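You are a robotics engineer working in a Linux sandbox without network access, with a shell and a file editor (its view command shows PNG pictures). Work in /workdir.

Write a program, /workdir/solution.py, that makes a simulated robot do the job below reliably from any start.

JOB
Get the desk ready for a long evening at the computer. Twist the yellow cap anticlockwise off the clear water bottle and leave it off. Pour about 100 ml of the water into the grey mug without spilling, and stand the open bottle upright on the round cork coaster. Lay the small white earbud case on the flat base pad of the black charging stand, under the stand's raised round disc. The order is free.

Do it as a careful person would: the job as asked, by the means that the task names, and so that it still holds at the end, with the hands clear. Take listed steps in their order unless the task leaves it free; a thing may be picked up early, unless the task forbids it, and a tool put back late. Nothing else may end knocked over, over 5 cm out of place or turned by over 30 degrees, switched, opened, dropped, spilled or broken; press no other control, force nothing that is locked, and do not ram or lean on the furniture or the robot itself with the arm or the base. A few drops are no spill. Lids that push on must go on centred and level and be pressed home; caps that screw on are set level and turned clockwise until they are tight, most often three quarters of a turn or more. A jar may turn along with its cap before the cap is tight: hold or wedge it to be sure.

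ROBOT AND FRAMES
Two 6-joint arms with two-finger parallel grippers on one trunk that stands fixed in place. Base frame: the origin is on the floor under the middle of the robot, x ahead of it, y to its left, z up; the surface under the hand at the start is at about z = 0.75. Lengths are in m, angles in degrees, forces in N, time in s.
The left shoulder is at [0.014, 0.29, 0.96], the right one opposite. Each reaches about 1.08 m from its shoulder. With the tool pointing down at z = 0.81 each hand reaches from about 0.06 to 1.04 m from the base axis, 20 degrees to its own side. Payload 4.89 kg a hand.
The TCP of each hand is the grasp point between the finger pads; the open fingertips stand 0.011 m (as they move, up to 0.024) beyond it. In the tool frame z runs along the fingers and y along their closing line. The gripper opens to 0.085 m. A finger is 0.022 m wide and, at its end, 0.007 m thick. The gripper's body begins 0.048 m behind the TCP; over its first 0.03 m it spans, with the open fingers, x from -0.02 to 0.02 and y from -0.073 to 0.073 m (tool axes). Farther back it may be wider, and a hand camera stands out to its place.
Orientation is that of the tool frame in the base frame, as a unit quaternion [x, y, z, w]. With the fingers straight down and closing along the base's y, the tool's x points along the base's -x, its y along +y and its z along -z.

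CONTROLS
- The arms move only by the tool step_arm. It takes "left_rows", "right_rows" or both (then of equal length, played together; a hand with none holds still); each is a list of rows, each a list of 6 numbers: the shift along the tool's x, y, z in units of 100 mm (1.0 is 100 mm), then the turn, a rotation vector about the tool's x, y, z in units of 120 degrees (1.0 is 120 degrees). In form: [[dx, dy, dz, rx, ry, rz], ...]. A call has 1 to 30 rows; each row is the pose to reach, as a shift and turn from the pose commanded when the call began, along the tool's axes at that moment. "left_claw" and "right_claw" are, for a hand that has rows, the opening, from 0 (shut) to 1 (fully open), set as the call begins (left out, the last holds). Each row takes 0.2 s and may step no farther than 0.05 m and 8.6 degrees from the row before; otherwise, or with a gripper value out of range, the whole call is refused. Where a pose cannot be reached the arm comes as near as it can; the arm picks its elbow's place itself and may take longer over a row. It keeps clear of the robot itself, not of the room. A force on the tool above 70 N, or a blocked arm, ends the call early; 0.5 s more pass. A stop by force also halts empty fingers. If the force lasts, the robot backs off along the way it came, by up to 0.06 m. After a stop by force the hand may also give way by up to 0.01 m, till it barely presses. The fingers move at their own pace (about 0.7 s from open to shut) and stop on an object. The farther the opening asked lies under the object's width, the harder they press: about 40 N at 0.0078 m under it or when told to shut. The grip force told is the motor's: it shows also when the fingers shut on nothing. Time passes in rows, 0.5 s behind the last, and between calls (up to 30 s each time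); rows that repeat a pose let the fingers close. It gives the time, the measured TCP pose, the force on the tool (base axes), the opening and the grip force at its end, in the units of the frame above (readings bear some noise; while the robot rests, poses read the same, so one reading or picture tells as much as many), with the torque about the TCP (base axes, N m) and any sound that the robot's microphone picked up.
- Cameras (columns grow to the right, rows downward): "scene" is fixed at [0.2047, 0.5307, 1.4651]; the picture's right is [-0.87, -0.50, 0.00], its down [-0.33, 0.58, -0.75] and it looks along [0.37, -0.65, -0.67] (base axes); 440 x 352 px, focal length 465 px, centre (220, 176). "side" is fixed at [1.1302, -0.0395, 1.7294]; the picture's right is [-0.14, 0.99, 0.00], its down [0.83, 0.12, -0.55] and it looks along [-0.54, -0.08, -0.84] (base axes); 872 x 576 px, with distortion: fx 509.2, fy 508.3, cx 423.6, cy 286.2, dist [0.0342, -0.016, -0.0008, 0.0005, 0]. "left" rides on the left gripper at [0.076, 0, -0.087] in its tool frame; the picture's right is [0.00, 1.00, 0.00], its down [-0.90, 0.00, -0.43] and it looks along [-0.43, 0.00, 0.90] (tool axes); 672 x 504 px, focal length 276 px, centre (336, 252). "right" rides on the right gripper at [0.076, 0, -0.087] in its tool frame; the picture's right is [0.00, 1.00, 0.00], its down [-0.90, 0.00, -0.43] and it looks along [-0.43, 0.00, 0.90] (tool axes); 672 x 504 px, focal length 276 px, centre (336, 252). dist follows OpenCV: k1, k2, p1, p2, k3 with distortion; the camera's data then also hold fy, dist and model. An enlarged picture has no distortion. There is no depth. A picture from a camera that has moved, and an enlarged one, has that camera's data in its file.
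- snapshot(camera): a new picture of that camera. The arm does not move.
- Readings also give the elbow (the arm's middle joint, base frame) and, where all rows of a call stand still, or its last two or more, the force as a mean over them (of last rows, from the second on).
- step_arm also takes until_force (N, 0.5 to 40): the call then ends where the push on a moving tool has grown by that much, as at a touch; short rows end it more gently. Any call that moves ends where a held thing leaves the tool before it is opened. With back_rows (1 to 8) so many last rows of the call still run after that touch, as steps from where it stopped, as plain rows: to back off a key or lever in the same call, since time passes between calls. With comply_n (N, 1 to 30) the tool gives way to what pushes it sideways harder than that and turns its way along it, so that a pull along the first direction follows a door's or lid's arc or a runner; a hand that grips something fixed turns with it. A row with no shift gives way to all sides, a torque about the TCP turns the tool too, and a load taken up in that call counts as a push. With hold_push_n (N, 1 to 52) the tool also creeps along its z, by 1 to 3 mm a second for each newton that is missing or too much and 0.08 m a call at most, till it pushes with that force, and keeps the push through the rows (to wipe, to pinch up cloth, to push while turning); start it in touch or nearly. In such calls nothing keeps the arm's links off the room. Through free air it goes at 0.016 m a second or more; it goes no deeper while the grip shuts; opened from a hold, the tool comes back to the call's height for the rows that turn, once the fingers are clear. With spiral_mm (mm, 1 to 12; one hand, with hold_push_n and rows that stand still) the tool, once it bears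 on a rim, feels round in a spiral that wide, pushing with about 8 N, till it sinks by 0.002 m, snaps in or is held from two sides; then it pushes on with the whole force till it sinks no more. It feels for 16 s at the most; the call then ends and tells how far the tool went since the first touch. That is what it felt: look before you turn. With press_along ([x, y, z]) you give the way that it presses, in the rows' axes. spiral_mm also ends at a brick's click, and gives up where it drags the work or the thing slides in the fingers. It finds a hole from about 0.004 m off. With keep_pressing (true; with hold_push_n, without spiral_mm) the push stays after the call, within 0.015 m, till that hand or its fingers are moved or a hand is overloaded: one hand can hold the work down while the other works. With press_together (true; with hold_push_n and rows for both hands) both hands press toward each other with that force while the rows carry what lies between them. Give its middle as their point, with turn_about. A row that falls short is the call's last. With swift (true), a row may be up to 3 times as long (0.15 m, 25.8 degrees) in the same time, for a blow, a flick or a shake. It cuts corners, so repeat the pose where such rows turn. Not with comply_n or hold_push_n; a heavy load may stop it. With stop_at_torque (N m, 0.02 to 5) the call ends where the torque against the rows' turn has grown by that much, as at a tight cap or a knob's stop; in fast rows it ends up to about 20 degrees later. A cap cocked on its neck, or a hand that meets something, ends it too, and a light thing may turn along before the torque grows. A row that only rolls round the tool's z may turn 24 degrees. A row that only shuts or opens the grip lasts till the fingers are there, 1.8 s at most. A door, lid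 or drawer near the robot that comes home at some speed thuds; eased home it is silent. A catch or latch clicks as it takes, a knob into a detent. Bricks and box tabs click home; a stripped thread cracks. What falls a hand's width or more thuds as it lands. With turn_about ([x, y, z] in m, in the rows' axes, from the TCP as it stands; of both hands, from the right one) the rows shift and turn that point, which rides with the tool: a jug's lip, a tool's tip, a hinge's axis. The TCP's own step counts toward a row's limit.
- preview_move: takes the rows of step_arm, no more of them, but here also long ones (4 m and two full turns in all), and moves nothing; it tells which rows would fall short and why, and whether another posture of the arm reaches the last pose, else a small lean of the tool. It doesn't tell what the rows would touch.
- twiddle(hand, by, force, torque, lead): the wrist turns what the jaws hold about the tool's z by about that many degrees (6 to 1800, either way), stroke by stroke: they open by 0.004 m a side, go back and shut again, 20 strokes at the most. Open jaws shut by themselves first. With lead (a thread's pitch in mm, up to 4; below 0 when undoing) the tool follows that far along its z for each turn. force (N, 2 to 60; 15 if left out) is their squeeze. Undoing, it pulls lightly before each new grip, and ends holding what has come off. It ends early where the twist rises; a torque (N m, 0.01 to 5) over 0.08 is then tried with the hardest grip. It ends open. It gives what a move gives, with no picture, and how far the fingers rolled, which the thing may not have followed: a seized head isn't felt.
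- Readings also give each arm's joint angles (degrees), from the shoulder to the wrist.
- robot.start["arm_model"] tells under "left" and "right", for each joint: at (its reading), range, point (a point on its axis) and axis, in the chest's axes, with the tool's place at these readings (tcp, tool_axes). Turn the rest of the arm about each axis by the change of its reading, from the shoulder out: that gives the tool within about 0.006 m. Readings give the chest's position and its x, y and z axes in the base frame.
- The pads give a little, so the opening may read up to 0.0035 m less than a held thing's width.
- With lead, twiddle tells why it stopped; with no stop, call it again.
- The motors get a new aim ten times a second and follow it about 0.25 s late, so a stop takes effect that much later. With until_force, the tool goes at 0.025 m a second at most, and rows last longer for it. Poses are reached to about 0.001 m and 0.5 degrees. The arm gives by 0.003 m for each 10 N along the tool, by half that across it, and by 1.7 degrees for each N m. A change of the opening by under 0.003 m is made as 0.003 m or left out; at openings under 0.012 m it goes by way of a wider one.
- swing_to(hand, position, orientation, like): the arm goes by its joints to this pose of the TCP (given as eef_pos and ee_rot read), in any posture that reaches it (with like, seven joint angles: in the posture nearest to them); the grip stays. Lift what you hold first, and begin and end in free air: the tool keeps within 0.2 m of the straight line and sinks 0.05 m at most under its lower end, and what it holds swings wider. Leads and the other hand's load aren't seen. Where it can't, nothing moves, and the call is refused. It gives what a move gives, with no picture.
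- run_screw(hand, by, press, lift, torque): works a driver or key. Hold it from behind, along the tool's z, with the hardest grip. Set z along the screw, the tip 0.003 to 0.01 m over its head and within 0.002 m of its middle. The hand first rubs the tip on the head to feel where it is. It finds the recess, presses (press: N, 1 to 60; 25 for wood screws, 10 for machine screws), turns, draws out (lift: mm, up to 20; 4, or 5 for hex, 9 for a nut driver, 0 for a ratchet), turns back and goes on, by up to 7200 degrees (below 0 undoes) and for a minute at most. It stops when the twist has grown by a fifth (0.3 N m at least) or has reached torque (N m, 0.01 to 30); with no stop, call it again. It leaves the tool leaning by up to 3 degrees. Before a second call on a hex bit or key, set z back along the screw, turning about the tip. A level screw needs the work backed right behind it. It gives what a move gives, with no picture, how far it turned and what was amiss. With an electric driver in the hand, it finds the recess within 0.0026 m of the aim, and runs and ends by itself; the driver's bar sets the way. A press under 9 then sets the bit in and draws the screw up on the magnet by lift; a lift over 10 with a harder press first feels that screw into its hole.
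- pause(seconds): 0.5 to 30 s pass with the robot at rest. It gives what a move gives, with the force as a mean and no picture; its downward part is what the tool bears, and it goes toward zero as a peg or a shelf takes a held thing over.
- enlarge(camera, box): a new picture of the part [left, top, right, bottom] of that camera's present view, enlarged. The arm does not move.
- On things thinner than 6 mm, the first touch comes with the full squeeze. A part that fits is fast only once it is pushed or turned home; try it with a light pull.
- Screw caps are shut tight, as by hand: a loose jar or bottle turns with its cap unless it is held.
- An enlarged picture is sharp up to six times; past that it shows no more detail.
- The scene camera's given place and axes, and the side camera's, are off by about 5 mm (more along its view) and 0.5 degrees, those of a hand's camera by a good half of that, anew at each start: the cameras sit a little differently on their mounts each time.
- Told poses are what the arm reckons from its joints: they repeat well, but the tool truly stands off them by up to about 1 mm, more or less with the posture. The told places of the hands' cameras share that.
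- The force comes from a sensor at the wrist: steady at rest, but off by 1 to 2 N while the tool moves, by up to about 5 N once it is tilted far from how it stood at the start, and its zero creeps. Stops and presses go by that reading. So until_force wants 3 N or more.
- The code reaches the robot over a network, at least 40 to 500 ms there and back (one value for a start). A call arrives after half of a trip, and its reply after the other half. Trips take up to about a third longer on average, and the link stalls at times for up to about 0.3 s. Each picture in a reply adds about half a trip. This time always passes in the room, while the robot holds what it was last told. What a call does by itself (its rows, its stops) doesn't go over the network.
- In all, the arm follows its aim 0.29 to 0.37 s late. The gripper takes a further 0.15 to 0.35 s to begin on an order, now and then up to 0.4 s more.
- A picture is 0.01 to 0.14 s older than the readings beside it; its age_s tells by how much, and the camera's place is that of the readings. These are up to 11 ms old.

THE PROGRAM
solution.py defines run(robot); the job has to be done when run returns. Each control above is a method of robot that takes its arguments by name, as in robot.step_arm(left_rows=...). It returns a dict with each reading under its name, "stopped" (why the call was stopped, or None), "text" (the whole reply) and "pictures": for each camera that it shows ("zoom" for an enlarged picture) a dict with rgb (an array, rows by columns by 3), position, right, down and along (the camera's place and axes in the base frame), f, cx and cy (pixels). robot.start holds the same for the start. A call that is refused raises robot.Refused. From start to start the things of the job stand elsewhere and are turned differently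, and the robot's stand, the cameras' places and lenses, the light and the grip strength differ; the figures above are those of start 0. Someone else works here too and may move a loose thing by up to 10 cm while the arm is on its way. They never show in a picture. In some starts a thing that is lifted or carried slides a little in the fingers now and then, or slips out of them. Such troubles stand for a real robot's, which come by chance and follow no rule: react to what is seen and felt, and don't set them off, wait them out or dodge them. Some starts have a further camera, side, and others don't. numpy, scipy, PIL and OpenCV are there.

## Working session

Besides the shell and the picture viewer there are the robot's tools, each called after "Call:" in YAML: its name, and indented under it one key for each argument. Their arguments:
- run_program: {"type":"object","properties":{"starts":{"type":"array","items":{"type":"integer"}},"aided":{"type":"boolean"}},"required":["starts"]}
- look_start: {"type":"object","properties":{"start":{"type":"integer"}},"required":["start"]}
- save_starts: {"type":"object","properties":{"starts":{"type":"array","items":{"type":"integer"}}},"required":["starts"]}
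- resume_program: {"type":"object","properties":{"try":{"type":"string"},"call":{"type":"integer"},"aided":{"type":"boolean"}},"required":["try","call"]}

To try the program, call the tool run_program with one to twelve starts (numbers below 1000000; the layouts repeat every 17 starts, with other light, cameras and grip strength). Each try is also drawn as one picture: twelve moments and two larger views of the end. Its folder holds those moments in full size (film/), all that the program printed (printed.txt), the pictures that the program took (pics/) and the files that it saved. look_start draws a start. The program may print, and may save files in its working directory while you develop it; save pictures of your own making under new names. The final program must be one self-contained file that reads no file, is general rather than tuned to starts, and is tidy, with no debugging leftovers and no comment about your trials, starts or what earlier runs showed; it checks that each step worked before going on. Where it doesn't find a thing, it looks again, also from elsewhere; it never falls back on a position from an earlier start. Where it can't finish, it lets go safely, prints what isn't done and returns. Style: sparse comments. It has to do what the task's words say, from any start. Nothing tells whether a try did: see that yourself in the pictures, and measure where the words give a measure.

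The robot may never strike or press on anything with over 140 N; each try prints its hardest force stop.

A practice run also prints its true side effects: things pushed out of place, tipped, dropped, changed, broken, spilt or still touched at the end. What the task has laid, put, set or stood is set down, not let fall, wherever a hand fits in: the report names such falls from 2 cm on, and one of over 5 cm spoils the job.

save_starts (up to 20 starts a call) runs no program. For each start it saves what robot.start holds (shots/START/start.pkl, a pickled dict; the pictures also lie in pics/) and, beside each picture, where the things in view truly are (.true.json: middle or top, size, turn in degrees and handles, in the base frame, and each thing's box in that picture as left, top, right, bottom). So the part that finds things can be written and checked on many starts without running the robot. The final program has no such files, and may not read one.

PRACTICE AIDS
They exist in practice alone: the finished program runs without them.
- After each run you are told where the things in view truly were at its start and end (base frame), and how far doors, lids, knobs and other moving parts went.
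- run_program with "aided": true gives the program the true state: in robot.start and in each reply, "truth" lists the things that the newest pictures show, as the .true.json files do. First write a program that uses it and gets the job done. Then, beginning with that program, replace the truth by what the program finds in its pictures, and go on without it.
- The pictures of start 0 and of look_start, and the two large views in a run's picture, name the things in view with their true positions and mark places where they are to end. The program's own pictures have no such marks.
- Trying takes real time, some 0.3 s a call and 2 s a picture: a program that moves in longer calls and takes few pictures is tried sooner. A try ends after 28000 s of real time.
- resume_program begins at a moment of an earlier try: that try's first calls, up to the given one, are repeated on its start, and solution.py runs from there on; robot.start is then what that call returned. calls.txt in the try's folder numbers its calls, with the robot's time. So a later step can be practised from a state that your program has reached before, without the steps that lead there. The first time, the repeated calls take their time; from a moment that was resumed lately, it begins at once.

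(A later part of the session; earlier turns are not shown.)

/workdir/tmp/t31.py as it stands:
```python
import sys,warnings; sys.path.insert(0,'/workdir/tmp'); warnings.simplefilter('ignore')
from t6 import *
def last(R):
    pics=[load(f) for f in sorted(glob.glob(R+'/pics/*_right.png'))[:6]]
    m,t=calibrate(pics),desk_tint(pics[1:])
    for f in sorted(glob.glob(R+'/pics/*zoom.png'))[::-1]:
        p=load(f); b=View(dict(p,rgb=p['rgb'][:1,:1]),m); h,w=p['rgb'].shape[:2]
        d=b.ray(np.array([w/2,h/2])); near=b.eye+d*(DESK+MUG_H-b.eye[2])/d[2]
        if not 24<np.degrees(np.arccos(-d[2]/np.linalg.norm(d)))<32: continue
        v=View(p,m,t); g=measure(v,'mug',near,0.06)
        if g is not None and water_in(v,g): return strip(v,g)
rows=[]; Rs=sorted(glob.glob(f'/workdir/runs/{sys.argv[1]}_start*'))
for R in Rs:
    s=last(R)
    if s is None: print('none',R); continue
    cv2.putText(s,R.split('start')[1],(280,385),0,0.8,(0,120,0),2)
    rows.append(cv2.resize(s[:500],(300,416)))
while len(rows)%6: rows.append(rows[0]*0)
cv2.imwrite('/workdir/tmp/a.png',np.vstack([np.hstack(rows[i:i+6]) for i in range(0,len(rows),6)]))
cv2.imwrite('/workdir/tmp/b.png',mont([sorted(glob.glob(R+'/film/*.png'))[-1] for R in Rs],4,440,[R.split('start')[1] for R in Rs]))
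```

Call:
run_program:
  starts: [174,175,177,179,181,183,184,185,186,188,190,207]

```text
start 174: the program ran to its end; ended at 304 s after 140 calls; force stops 0; side effects: none; picture: runs/064_start174/film.png
truly, at the start (base frame, m): water bottle middle [0.573, -0.065, 0.856], turned 118.0 degrees; mug middle [0.514, -0.392, 0.797], turned -71.0 degrees; coaster top [0.543, 0.189, 0.756], turned -83.0 degrees; earbud case middle [0.683, -0.288, 0.758], turned -176.0 degrees; charging stand base pad top [0.947, -0.074, 0.767], turned -79.0 degrees; lid middle [0.573, -0.065, 0.96], turned 118.0 degrees; coaster middle [0.543, 0.189, 0.753], turned -83.0 degrees; earbud case lid middle [0.683, -0.288, 0.771], turned to -0.0 degrees (shut 0.0, open 105.0); blue phone middle [0.722, 0.105, 0.754], turned 11.0 degrees; red usb stick middle [0.715, -0.376, 0.754], turned 45.0 degrees; space bar middle [0.804, -0.317, 0.776], slid to -0.0 (shut 0.0, open 0.004)
truly, at the end (base frame, m): water bottle middle [0.545, 0.187, 0.862], turned 136.0 degrees; mug middle [0.514, -0.392, 0.797], turned -71.0 degrees; coaster top [0.543, 0.189, 0.756], turned -83.0 degrees; earbud case middle [0.947, -0.076, 0.775], turned -80.0 degrees; charging stand base pad top [0.947, -0.074, 0.767], turned -79.0 degrees; air conditioner plug middle [0.916, 0.542, 1.36], turned -11.0 degrees
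truly, parts that move: earbud case lid turns from 0 (shut) to 105 (open) degrees: -0 at the start, -0 to -0 on the way, -0 at the end; space bar slides from 0 (shut) to 4 (open) mm: -0 at the start, -0 to -0 on the way, -0 at the end; system key slides from 0 (shut) to 4 (open) mm: -0 at the start, -0 to -0 on the way, -0 at the end; alt key slides from 0 (shut) to 4 (open) mm: -0 at the start, -0 to -0 on the way, -0 at the end; control key slides from 0 (shut) to 4 (open) mm: -0 at the start, -0 to -0 on the way, -0 at the end; shift key slides from 0 (shut) to 4 (open) mm: -0 at the start, -0 to -0 on the way, -0 at the end; letter z key slides from 0 (shut) to 4 (open) mm: -0 at the start, -0 to -0 on the way, -0 at the end; letter x key slides from 0 (shut) to 4 (open) mm: -0 at the start, -0 to -0 on the way, -0 at the end
The mug holds about 108 ml.

start 175: the program ran to its end; ended at 330 s after 145 calls; force stops 0; side effects: none; picture: runs/064_start175/film.png
truly, at the start (base frame, m): water bottle middle [0.617, -0.069, 0.856], turned -75.0 degrees; mug middle [0.469, -0.073, 0.797], turned 91.0 degrees; coaster top [0.521, 0.285, 0.756], turned 75.0 degrees; earbud case middle [0.802, -0.079, 0.758], turned 150.0 degrees; charging stand base pad top [0.947, -0.074, 0.767], turned -79.0 degrees; lid middle [0.617, -0.069, 0.96], turned -75.0 degrees; coaster middle [0.521, 0.285, 0.753], turned 75.0 degrees
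truly, at the end (base frame, m): water bottle middle [0.52, 0.283, 0.862], turned -7.0 degrees; mug middle [0.469, -0.073, 0.797], turned 91.0 degrees; coaster top [0.521, 0.285, 0.756], turned 75.0 degrees; earbud case middle [0.947, -0.074, 0.775], turned 101.0 degrees; charging stand base pad top [0.947, -0.074, 0.767], turned -79.0 degrees; computer plug middle [0.823, 0.559, 1.36], turned -11.0 degrees; air conditioner plug middle [0.916, 0.542, 1.36], turned -11.0 degrees
truly, parts that move: system key slides from 0 (shut) to 4 (open) mm: -0 at the start, -0 to -0 on the way, -0 at the end; alt key slides from 0 (shut) to 4 (open) mm: -0 at the start, -0 to -0 on the way, -0 at the end; control key slides from 0 (shut) to 4 (open) mm: -0 at the start, -0 to -0 on the way, -0 at the end; shift key slides from 0 (shut) to 4 (open) mm: -0 at the start, -0 to -0 on the way, -0 at the end; letter z key slides from 0 (shut) to 4 (open) mm: -0 at the start, -0 to -0 on the way, -0 at the end; letter x key slides from 0 (shut) to 4 (open) mm: -0 at the start, -0 to -0 on the way, -0 at the end; phone charging disc turns from 0 (shut) to 73 (open) degrees: -0 at the start, -0 to -0 on the way, -0 at the end; letter c key slides from 0 (shut) to 4 (open) mm: -0 at the start, -0 to -0 on the way, -0 at the end
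The mug holds about 95 ml.

start 177: the program ran to its end; ended at 259 s after 133 calls; force stops 0; side effects: none; picture: runs/064_start177/film.png
truly, at the start (base frame, m): water bottle middle [0.487, 0.171, 0.856], turned 1.0 degrees; mug middle [0.509, 0.033, 0.797], turned 116.0 degrees; coaster top [0.593, 0.262, 0.756], turned -87.0 degrees; earbud case middle [0.525, -0.1, 0.758], turned -11.0 degrees; charging stand base pad top [0.947, -0.024, 0.767], turned -79.0 degrees; lid middle [0.487, 0.171, 0.96], turned 1.0 degrees; coaster middle [0.593, 0.262, 0.753], turned -87.0 degrees; desk lamp middle [0.646, 0.542, 0.955], turned 85.0 degrees; earbud case lid middle [0.525, -0.1, 0.771], turned to -0.0 degrees (shut 0.0, open 105.0)
truly, at the end (base frame, m): water bottle middle [0.593, 0.262, 0.862], turned -20.0 degrees; mug middle [0.509, 0.033, 0.797], turned 116.0 degrees; coaster top [0.593, 0.262, 0.756], turned -87.0 degrees; earbud case middle [0.952, -0.025, 0.775], turned -79.0 degrees; charging stand base pad top [0.947, -0.024, 0.767], turned -79.0 degrees; computer plug middle [0.823, 0.609, 1.36], turned -11.0 degrees
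truly, parts that move: earbud case lid turns from 0 (shut) to 105 (open) degrees: -0 at the start, -0 to -0 on the way, -0 at the end; alt key slides from 0 (shut) to 4 (open) mm: -0 at the start, -0 to -0 on the way, -0 at the end; space bar slides from 0 (shut) to 4 (open) mm: -0 at the start, -0 to -0 on the way, -0 at the end; system key slides from 0 (shut) to 4 (open) mm: -0 at the start, -0 to -0 on the way, -0 at the end; letter c key slides from 0 (shut) to 4 (open) mm: -0 at the start, -0 to -0 on the way, -0 at the end; letter x key slides from 0 (shut) to 4 (open) mm: -0 at the start, -0 to -0 on the way, -0 at the end; letter v key slides from 0 (shut) to 4 (open) mm: -0 at the start, -0 to -0 on the way, -0 at the end; monitor turns from -4 (shut) to 20 (open) degrees: -0 at the start, -0 to -0 on the way, -0 at the end
The mug holds about 101 ml.

start 179: the program ran to its end; ended at 247 s after 129 calls; force stops 0; side effects: none; picture: runs/064_start179/film.png
truly, at the start (base frame, m): water bottle middle [0.584, -0.065, 0.856], turned 50.0 degrees; mug middle [0.533, -0.165, 0.797], turned -177.0 degrees; coaster top [0.508, 0.133, 0.756], turned 52.0 degrees; earbud case middle [0.535, -0.285, 0.758], turned 151.0 degrees; charging stand base pad top [0.947, -0.074, 0.767], turned -79.0 degrees; lid middle [0.584, -0.065, 0.96], turned 50.0 degrees; coaster middle [0.508, 0.133, 0.753], turned 52.0 degrees; earbud case lid middle [0.535, -0.285, 0.771], turned to -0.0 degrees (shut 0.0, open 105.0); blue phone middle [0.722, 0.105, 0.754], turned 11.0 degrees; yellow pencil middle [0.742, 0.398, 0.828], turned -86.0 degrees; blue pencil middle [0.729, 0.399, 0.819], turned -86.0 degrees; desk lamp middle [0.646, 0.492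, 0.955], turned 85.0 degrees; pen pot middle [0.728, 0.385, 0.799], turned -90.0 degrees; red usb stick middle [0.715, -0.376, 0.754], turned 45.0 degrees
truly, at the end (base frame, m): water bottle middle [0.509, 0.131, 0.862], turned 83.0 degrees; mug middle [0.533, -0.165, 0.797], turned -177.0 degrees; coaster top [0.508, 0.133, 0.756], turned 53.0 degrees; earbud case middle [0.949, -0.075, 0.775], turned 100.0 degrees; charging stand base pad top [0.947, -0.074, 0.767], turned -79.0 degrees
truly, parts that move: earbud case lid turns from 0 (shut) to 105 (open) degrees: -0 at the start, -0 to -0 on the way, 0 at the end; system key slides from 0 (shut) to 4 (open) mm: -0 at the start, -0 to -0 on the way, -0 at the end; alt key slides from 0 (shut) to 4 (open) mm: -0 at the start, -0 to -0 on the way, -0 at the end; control key slides from 0 (shut) to 4 (open) mm: -0 at the start, -0 to -0 on the way, -0 at the end; shift key slides from 0 (shut) to 4 (open) mm: -0 at the start, -0 to -0 on the way, -0 at the end; letter z key slides from 0 (shut) to 4 (open) mm: -0 at the start, -0 to -0 on the way, -0 at the end; letter x key slides from 0 (shut) to 4 (open) mm: -0 at the start, -0 to -0 on the way, -0 at the end; letter c key slides from 0 (shut) to 4 (open) mm: -0 at the start, -0 to -0 on the way, -0 at the end
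The mug holds about 95 ml.

start 181: the program ran to its end; ended at 319 s after 150 calls; force stops 0; side effects: none; picture: runs/064_start181/film.png
truly, at the start (base frame, m): water bottle middle [0.535, -0.03, 0.856], turned 30.0 degrees; mug middle [0.48, -0.313, 0.797], turned 85.0 degrees; coaster top [0.493, 0.411, 0.756], turned -133.0 degrees; earbud case middle [0.717, -0.188, 0.758], turned -53.0 degrees; charging stand base pad top [0.947, 0.026, 0.767], turned -79.0 degrees; lid middle [0.535, -0.03, 0.96], turned 30.0 degrees; blue phone middle [0.722, 0.205, 0.754], turned 11.0 degrees; buckle watch strap middle [0.723, 0.068, 0.752], turned to 0.9 degrees (shut -20.0, open 75.0); smart watch middle [0.725, 0.015, 0.755], turned 2.0 degrees; pen middle [0.683, -0.05, 0.755], turned -88.0 degrees; coaster middle [0.493, 0.411, 0.753], turned -133.0 degrees; long watch strap middle [0.727, -0.05, 0.752], turned to 0.8 degrees (shut -20.0, open 75.0)
truly, at the end (base frame, m): water bottle middle [0.495, 0.412, 0.862], turned 104.0 degrees; mug middle [0.48, -0.313, 0.797], turned 85.0 degrees; coaster top [0.493, 0.411, 0.756], turned -133.0 degrees; earbud case middle [0.949, 0.026, 0.775], turned -79.0 degrees; charging stand base pad top [0.947, 0.026, 0.767], turned -79.0 degrees
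truly, parts that move: buckle watch strap turns from -20 (shut) to 75 (open) degrees: 0.9 at the start, 0.9 to 0.9 on the way, 0.9 at the end; long watch strap turns from -20 (shut) to 75 (open) degrees: 0.8 at the start, 0.8 to 0.8 on the way, 0.8 at the end; monitor turns from -4 (shut) to 20 (open) degrees: -0 at the start, -0 to -0 on the way, -0 at the end; earbud case lid turns from 0 (shut) to 105 (open) degrees: -0 at the start, -0 to -0 on the way, -0 at the end; space bar slides from 0 (shut) to 4 (open) mm: -0 at the start, -0 to -0 on the way, -0 at the end; letter b key slides from 0 (shut) to 4 (open) mm: -0 at the start, -0 to -0 on the way, -0 at the end; letter n key slides from 0 (shut) to 4 (open) mm: -0 at the start, -0 to -0 on the way, -0 at the end; letter v key slides from 0 (shut) to 4 (open) mm: -0 at the start, -0 to -0 on the way, -0 at the end
The mug holds about 101 ml.

start 183: the program ran to its end; ended at 325 s after 146 calls; force stops 0; side effects: none; picture: runs/064_start183/film.png
truly, at the start (base frame, m): water bottle middle [0.626, -0.119, 0.856], turned 143.0 degrees; mug middle [0.604, -0.362, 0.797], turned 32.0 degrees; coaster top [0.581, 0.339, 0.756], turned 69.0 degrees; earbud case middle [0.568, -0.253, 0.758], turned 151.0 degrees; charging stand base pad top [0.997, -0.024, 0.767], turned -79.0 degrees; lid middle [0.626, -0.119, 0.96], turned 143.0 degrees; earbud case lid middle [0.568, -0.253, 0.771], turned to -0.0 degrees (shut 0.0, open 105.0); coaster middle [0.581, 0.339, 0.753], turned 69.0 degrees
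truly, at the end (base frame, m): water bottle middle [0.583, 0.339, 0.862], turned 179.0 degrees; mug middle [0.604, -0.362, 0.797], turned 32.0 degrees; coaster top [0.581, 0.339, 0.756], turned 69.0 degrees; earbud case middle [0.998, -0.022, 0.775], turned 101.0 degrees; charging stand base pad top [0.997, -0.024, 0.767], turned -79.0 degrees
truly, parts that move: earbud case lid turns from 0 (shut) to 105 (open) degrees: -0 at the start, -0 to -0 on the way, -0 at the end; alt key slides from 0 (shut) to 4 (open) mm: -0 at the start, -0 to -0 on the way, -0 at the end; space bar slides from 0 (shut) to 4 (open) mm: -0 at the start, -0 to -0 on the way, -0 at the end; system key slides from 0 (shut) to 4 (open) mm: -0 at the start, -0 to -0 on the way, -0 at the end; letter c key slides from 0 (shut) to 4 (open) mm: -0 at the start, -0 to -0 on the way, -0 at the end; letter x key slides from 0 (shut) to 4 (open) mm: -0 at the start, -0 to -0 on the way, -0 at the end; letter v key slides from 0 (shut) to 4 (open) mm: -0 at the start, -0 to -0 on the way, -0 at the end; control key slides from 0 (shut) to 4 (open) mm: -0 at the start, -0 to -0 on the way, -0 at the end
The mug holds about 98 ml.

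start 184: the program ran to its end; ended at 275 s after 133 calls; force stops 0; side effects: none; picture: runs/064_start184/film.png
truly, at the start (base frame, m): water bottle middle [0.61, 0.027, 0.856], turned -115.0 degrees; mug middle [0.453, -0.263, 0.797], turned 98.0 degrees; coaster top [0.485, 0.192, 0.756], turned 154.0 degrees; earbud case middle [0.614, -0.415, 0.758], turned 166.0 degrees; charging stand base pad top [0.947, -0.074, 0.767], turned -79.0 degrees; lid middle [0.61, 0.027, 0.96], turned -115.0 degrees; coaster middle [0.485, 0.192, 0.753], turned 154.0 degrees; earbud case lid middle [0.614, -0.415, 0.771], turned to -0.0 degrees (shut 0.0, open 105.0); blue phone middle [0.722, 0.105, 0.754], turned 11.0 degrees
truly, at the end (base frame, m): water bottle middle [0.485, 0.191, 0.862], turned -140.0 degrees; mug middle [0.453, -0.263, 0.797], turned 98.0 degrees; coaster top [0.485, 0.192, 0.756], turned 154.0 degrees; earbud case middle [0.946, -0.073, 0.775], turned 102.0 degrees; charging stand base pad top [0.947, -0.074, 0.767], turned -79.0 degrees
truly, parts that move: earbud case lid turns from 0 (shut) to 105 (open) degrees: -0 at the start, -0 to -0 on the way, -0 at the end; system key slides from 0 (shut) to 4 (open) mm: -0 at the start, -0 to -0 on the way, -0 at the end; alt key slides from 0 (shut) to 4 (open) mm: -0 at the start, -0 to -0 on the way, -0 at the end; control key slides from 0 (shut) to 4 (open) mm: -0 at the start, -0 to -0 on the way, -0 at the end; shift key slides from 0 (shut) to 4 (open) mm: -0 at the start, -0 to -0 on the way, -0 at the end; letter z key slides from 0 (shut) to 4 (open) mm: -0 at the start, -0 to -0 on the way, -0 at the end; letter x key slides from 0 (shut) to 4 (open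) mm: -0 at the start, -0 to -0 on the way, -0 at the end; letter c key slides from 0 (shut) to 4 (open) mm: -0 at the start, -0 to -0 on the way, -0 at the end
The mug holds about 99 ml.

start 185: the program ran to its end; ended at 299 s after 131 calls; force stops 0; side effects: none; picture: runs/064_start185/film.png
truly, at the start (base frame, m): water bottle middle [0.576, -0.026, 0.856], turned 153.0 degrees; mug middle [0.522, -0.152, 0.797], turned 92.0 degrees; coaster top [0.642, 0.304, 0.756], turned 161.0 degrees; earbud case middle [0.65, -0.443, 0.758], turned -90.0 degrees; charging stand base pad top [0.997, -0.074, 0.767], turned -79.0 degrees; lid middle [0.576, -0.026, 0.96], turned 153.0 degrees; earbud case lid middle [0.65, -0.443, 0.771], turned to -0.0 degrees (shut 0.0, open 105.0); red usb stick middle [0.765, -0.376, 0.754], turned 45.0 degrees; pen middle [0.733, -0.15, 0.755], turned -88.0 degrees
truly, at the end (base frame, m): water bottle middle [0.645, 0.304, 0.862], turned -164.0 degrees; mug middle [0.522, -0.152, 0.797], turned 92.0 degrees; coaster top [0.642, 0.304, 0.756], turned 161.0 degrees; earbud case middle [1.001, -0.073, 0.775], turned -78.0 degrees; charging stand base pad top [0.997, -0.074, 0.767], turned -79.0 degrees
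truly, parts that move: earbud case lid turns from 0 (shut) to 105 (open) degrees: -0 at the start, -0 to -0 on the way, 0 at the end; system key slides from 0 (shut) to 4 (open) mm: -0 at the start, -0 to -0 on the way, -0 at the end; alt key slides from 0 (shut) to 4 (open) mm: -0 at the start, -0 to -0 on the way, -0 at the end; control key slides from 0 (shut) to 4 (open) mm: -0 at the start, -0 to -0 on the way, -0 at the end; letter z key slides from 0 (shut) to 4 (open) mm: -0 at the start, -0 to -0 on the way, -0 at the end; shift key slides from 0 (shut) to 4 (open) mm: -0 at the start, -0 to -0 on the way, -0 at the end; letter x key slides from 0 (shut) to 4 (open) mm: -0 at the start, -0 to -0 on the way, -0 at the end; long watch strap turns from -20 (shut) to 75 (open) degrees: 0.8 at the start, 0.8 to 0.8 on the way, 0.8 at the end
The mug holds about 102 ml.

start 186: the program ran to its end; ended at 342 s after 154 calls; force stops 0; side effects: none; picture: runs/064_start186/film.png
truly, at the start (base frame, m): water bottle middle [0.618, -0.068, 0.856], turned -165.0 degrees; mug middle [0.577, -0.279, 0.797], turned 87.0 degrees; coaster top [0.543, 0.131, 0.756], turned -131.0 degrees; earbud case middle [0.85, -0.123, 0.758], turned 40.0 degrees; charging stand base pad top [0.997, -0.074, 0.767], turned -79.0 degrees; lid middle [0.618, -0.068, 0.96], turned -165.0 degrees
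truly, at the end (base frame, m): water bottle middle [0.543, 0.131, 0.862], turned -155.0 degrees; mug middle [0.577, -0.279, 0.797], turned 87.0 degrees; coaster top [0.543, 0.131, 0.756], turned -131.0 degrees; earbud case middle [1.0, -0.073, 0.775], turned 101.0 degrees; charging stand base pad top [0.997, -0.074, 0.767], turned -79.0 degrees
truly, parts that move: system key slides from 0 (shut) to 4 (open) mm: -0 at the start, -0 to -0 on the way, -0 at the end; alt key slides from 0 (shut) to 4 (open) mm: -0 at the start, -0 to -0 on the way, -0 at the end; control key slides from 0 (shut) to 4 (open) mm: -0 at the start, -0 to -0 on the way, -0 at the end; letter z key slides from 0 (shut) to 4 (open) mm: -0 at the start, -0 to -0 on the way, -0 at the end; shift key slides from 0 (shut) to 4 (open) mm: -0 at the start, -0 to -0 on the way, -0 at the end; letter x key slides from 0 (shut) to 4 (open) mm: -0 at the start, -0 to -0 on the way, -0 at the end; long watch strap turns from -20 (shut) to 75 (open) degrees: 0.8 at the start, 0.8 to 0.8 on the way, 0.8 at the end; letter c key slides from 0 (shut) to 4 (open) mm: -0 at the start, -0 to -0 on the way, -0 at the end
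The mug holds about 100 ml.

start 188: the program ran to its end; ended at 298 s after 145 calls; force stops 0; side effects: none; picture: runs/064_start188/film.png
truly, at the start (base frame, m): water bottle middle [0.634, -0.092, 0.856], turned -153.0 degrees; mug middle [0.612, -0.293, 0.797], turned 54.0 degrees; coaster top [0.611, 0.133, 0.756], turned -152.0 degrees; earbud case middle [0.608, -0.451, 0.758], turned 18.0 degrees; charging stand base pad top [0.997, -0.074, 0.767], turned -79.0 degrees; lid middle [0.634, -0.092, 0.96], turned -153.0 degrees; coaster middle [0.611, 0.133, 0.753], turned -152.0 degrees; blue phone middle [0.772, 0.105, 0.754], turned 11.0 degrees; buckle watch strap middle [0.773, -0.032, 0.752], turned to 0.9 degrees (shut -20.0, open 75.0); earbud case lid middle [0.608, -0.451, 0.771], turned to -0.0 degrees (shut 0.0, open 105.0); smart watch middle [0.775, -0.085, 0.755], turned 2.0 degrees; pen middle [0.733, -0.15, 0.755], turned -88.0 degrees
truly, at the end (base frame, m): water bottle middle [0.613, 0.134, 0.862], turned -151.0 degrees; mug middle [0.612, -0.293, 0.797], turned 54.0 degrees; coaster top [0.611, 0.133, 0.756], turned -152.0 degrees; earbud case middle [0.999, -0.074, 0.775], turned 101.0 degrees; charging stand base pad top [0.997, -0.074, 0.767], turned -79.0 degrees
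truly, parts that move: buckle watch strap turns from -20 (shut) to 75 (open) degrees: 0.9 at the start, 0.9 to 0.9 on the way, 0.9 at the end; earbud case lid turns from 0 (shut) to 105 (open) degrees: -0 at the start, -0 to -0 on the way, -0 at the end; system key slides from 0 (shut) to 4 (open) mm: -0 at the start, -0 to -0 on the way, -0 at the end; alt key slides from 0 (shut) to 4 (open) mm: -0 at the start, -0 to -0 on the way, -0 at the end; control key slides from 0 (shut) to 4 (open) mm: -0 at the start, -0 to -0 on the way, -0 at the end; letter z key slides from 0 (shut) to 4 (open) mm: -0 at the start, -0 to -0 on the way, -0 at the end; shift key slides from 0 (shut) to 4 (open) mm: -0 at the start, -0 to -0 on the way, -0 at the end; letter x key slides from 0 (shut) to 4 (open) mm: -0 at the start, -0 to -0 on the way, -0 at the end
The mug holds about 103 ml.

start 190: the program ran to its end; ended at 322 s after 150 calls; force stops 0; side effects: none; picture: runs/064_start190/film.png
truly, at the start (base frame, m): water bottle middle [0.47, 0.054, 0.856], turned 143.0 degrees; mug middle [0.57, -0.126, 0.797], turned -38.0 degrees; coaster top [0.494, 0.166, 0.756], turned 87.0 degrees; earbud case middle [0.795, -0.076, 0.758], turned 112.0 degrees; charging stand base pad top [0.947, -0.024, 0.767], turned -79.0 degrees; lid middle [0.47, 0.054, 0.96], turned 143.0 degrees; pen middle [0.683, -0.1, 0.755], turned -88.0 degrees; long watch strap middle [0.727, -0.1, 0.752], turned to 0.8 degrees (shut -20.0, open 75.0); smart watch middle [0.725, -0.035, 0.755], turned 2.0 degrees; system key middle [0.808, -0.172, 0.776], slid to -0.0 (shut 0.0, open 0.004); control key middle [0.809, -0.148, 0.776], slid to -0.0 (shut 0.0, open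 0.004); alt key middle [0.807, -0.195, 0.776], slid to -0.0 (shut 0.0, open 0.004); earbud case lid middle [0.795, -0.077, 0.771], turned to -0.0 degrees (shut 0.0, open 105.0); red usb stick middle [0.715, -0.326, 0.754], turned 45.0 degrees; buckle watch strap middle [0.723, 0.018, 0.752], turned to 0.9 degrees (shut -20.0, open 75.0); shift key middle [0.827, -0.158, 0.776], slid to -0.0 (shut 0.0, open 0.004)
truly, at the end (base frame, m): water bottle middle [0.495, 0.166, 0.862], turned 150.0 degrees; mug middle [0.57, -0.126, 0.797], turned -38.0 degrees; coaster top [0.493, 0.166, 0.756], turned 87.0 degrees; earbud case middle [0.949, -0.023, 0.775], turned 102.0 degrees; charging stand base pad top [0.947, -0.024, 0.767], turned -79.0 degrees
truly, parts that move: long watch strap turns from -20 (shut) to 75 (open) degrees: 0.8 at the start, 0.8 to 0.8 on the way, 0.8 at the end; system key slides from 0 (shut) to 4 (open) mm: -0 at the start, -0 to -0 on the way, -0 at the end; control key slides from 0 (shut) to 4 (open) mm: -0 at the start, -0 to -0 on the way, -0 at the end; alt key slides from 0 (shut) to 4 (open) mm: -0 at the start, -0 to -0 on the way, -0 at the end; earbud case lid turns from 0 (shut) to 105 (open) degrees: -0 at the start, -0 to 0.3 on the way, -0 at the end; buckle watch strap turns from -20 (shut) to 75 (open) degrees: 0.9 at the start, 0.9 to 0.9 on the way, 0.9 at the end; shift key slides from 0 (shut) to 4 (open) mm: -0 at the start, -0 to -0 on the way, -0 at the end; space bar slides from 0 (shut) to 4 (open) mm: -0 at the start, -0 to -0 on the way, -0 at the end
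The mug holds about 99 ml.

start 207: the program ran to its end; ended at 361 s after 145 calls; force stops 0; side effects: none; picture: runs/064_start207/film.png
truly, at the start (base frame, m): water bottle middle [0.47, 0.054, 0.856], turned 143.0 degrees; mug middle [0.57, -0.126, 0.797], turned -38.0 degrees; coaster top [0.494, 0.166, 0.756], turned 87.0 degrees; earbud case middle [0.795, -0.076, 0.758], turned 112.0 degrees; charging stand base pad top [0.947, -0.024, 0.767], turned -79.0 degrees; lid middle [0.47, 0.054, 0.96], turned 143.0 degrees; coaster middle [0.494, 0.166, 0.753], turned 87.0 degrees; desk lamp middle [0.646, 0.542, 0.955], turned 85.0 degrees; blue pencil middle [0.729, 0.449, 0.819], turned -86.0 degrees; yellow pencil middle [0.742, 0.448, 0.828], turned -86.0 degrees; blue phone middle [0.722, 0.155, 0.754], turned 11.0 degrees; pen pot middle [0.728, 0.435, 0.799], turned -90.0 degrees
truly, at the end (base frame, m): water bottle middle [0.494, 0.163, 0.862], turned 156.0 degrees; mug middle [0.57, -0.126, 0.797], turned -38.0 degrees; coaster top [0.494, 0.166, 0.756], turned 87.0 degrees; earbud case middle [0.949, -0.024, 0.775], turned 102.0 degrees; charging stand base pad top [0.947, -0.024, 0.767], turned -79.0 degrees
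truly, parts that move: alt key slides from 0 (shut) to 4 (open) mm: -0 at the start, -0 to -0 on the way, -0 at the end; space bar slides from 0 (shut) to 4 (open) mm: -0 at the start, -0 to -0 on the way, -0 at the end; monitor turns from -4 (shut) to 20 (open) degrees: -0 at the start, -0 to -0 on the way, -0 at the end; system key slides from 0 (shut) to 4 (open) mm: -0 at the start, -0 to -0 on the way, -0 at the end; letter c key slides from 0 (shut) to 4 (open) mm: -0 at the start, -0 to -0 on the way, -0 at the end; letter x key slides from 0 (shut) to 4 (open) mm: -0 at the start, -0 to -0 on the way, -0 at the end; letter v key slides from 0 (shut) to 4 (open) mm: -0 at the start, -0 to -0 on the way, -0 at the end; letter z key slides from 0 (shut) to 4 (open) mm: -0 at the start, -0 to -0 on the way, -0 at the end
The mug holds about 107 ml.
```

```bash
cd /workdir && python3 tmp/t31.py 064 && python3 - <<'E'
import cv2,numpy as np
a=cv2.imread('tmp/a.png'); b=cv2.imread('tmp/b.png')
f=lambda i:cv2.resize(i,(1400,int(i.shape[0]*1400/i.shape[1])),interpolation=cv2.INTER_AREA)
cv2.imwrite('tmp/c.png',np.vstack([f(a),f(b)]))
E
cmp solution.py runs/064_start207/solution.py && echo same; for d in runs/064_start*; do echo -n "$(basename $d) "; awk '{print $4}' $d/calls.txt | tr '\n' ' ' | grep -o "pause step_arm" | wc -l; done | tr '\n' ';'
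```

```text
same
064_start174 1;064_start175 1;064_start177 1;064_start179 1;064_start181 1;064_start183 1;064_start184 1;064_start185 1;064_start186 1;064_start188 1;064_start190 1;064_start207 1;
```

View /workdir/tmp/c.png

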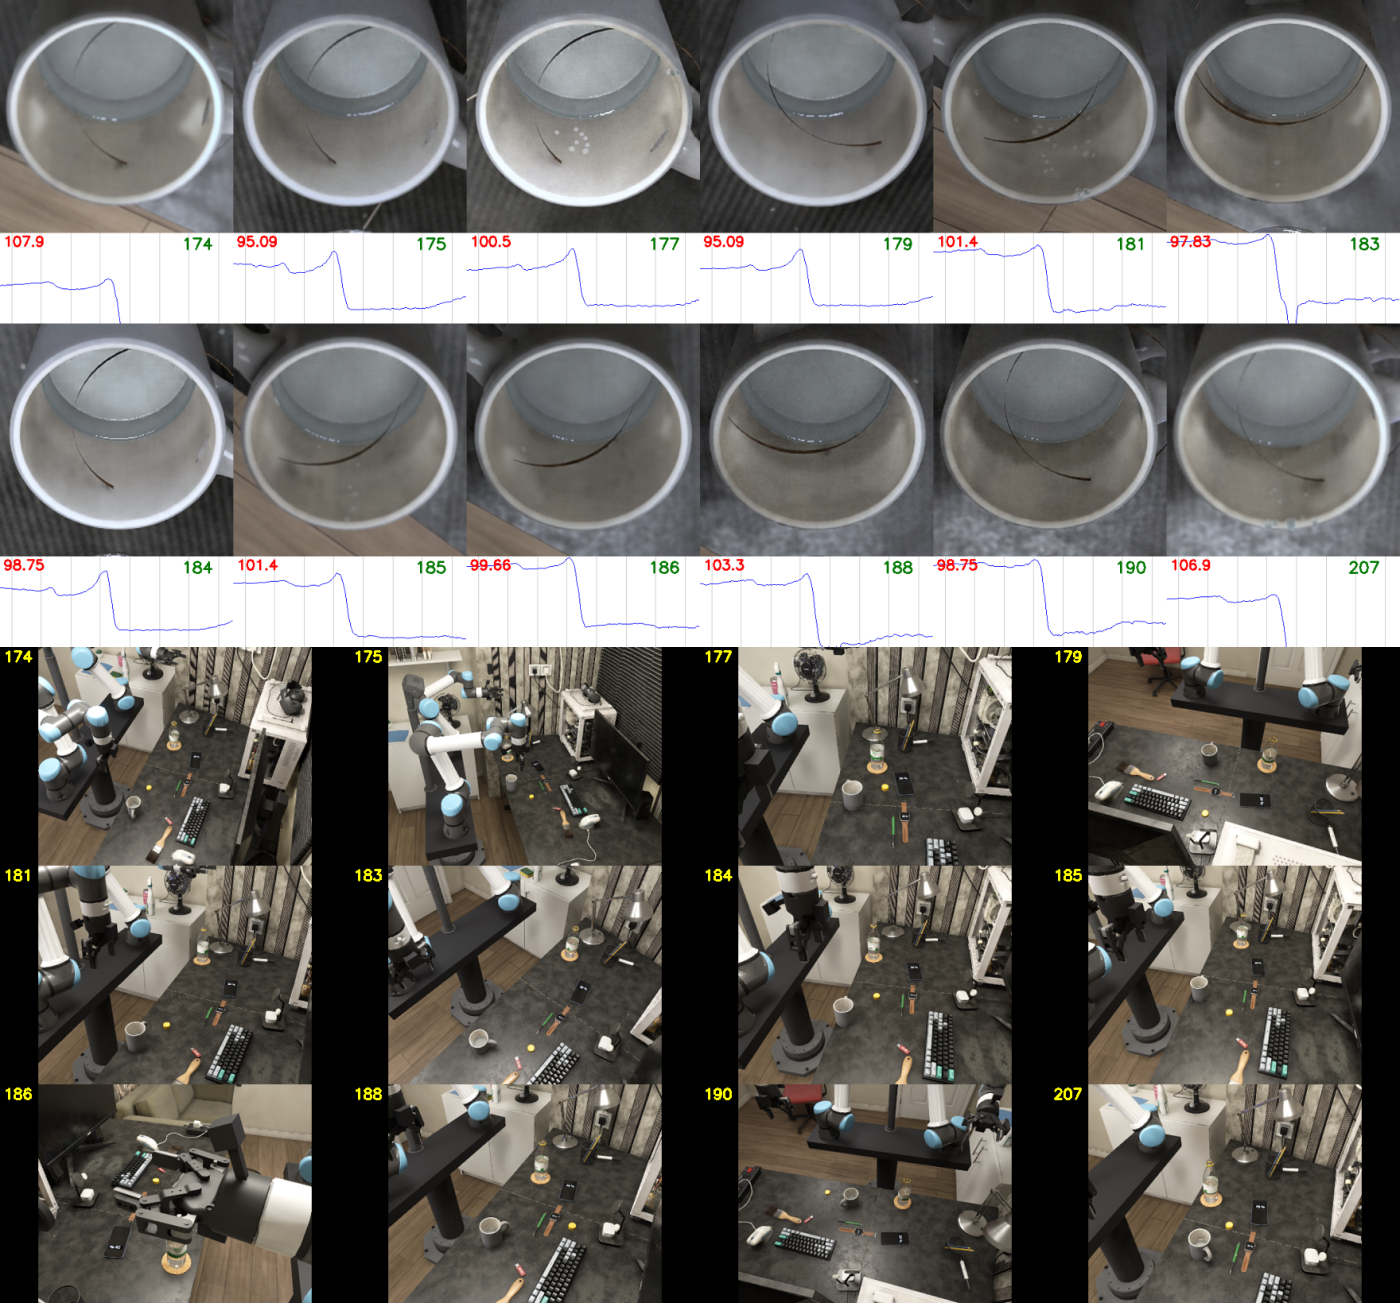

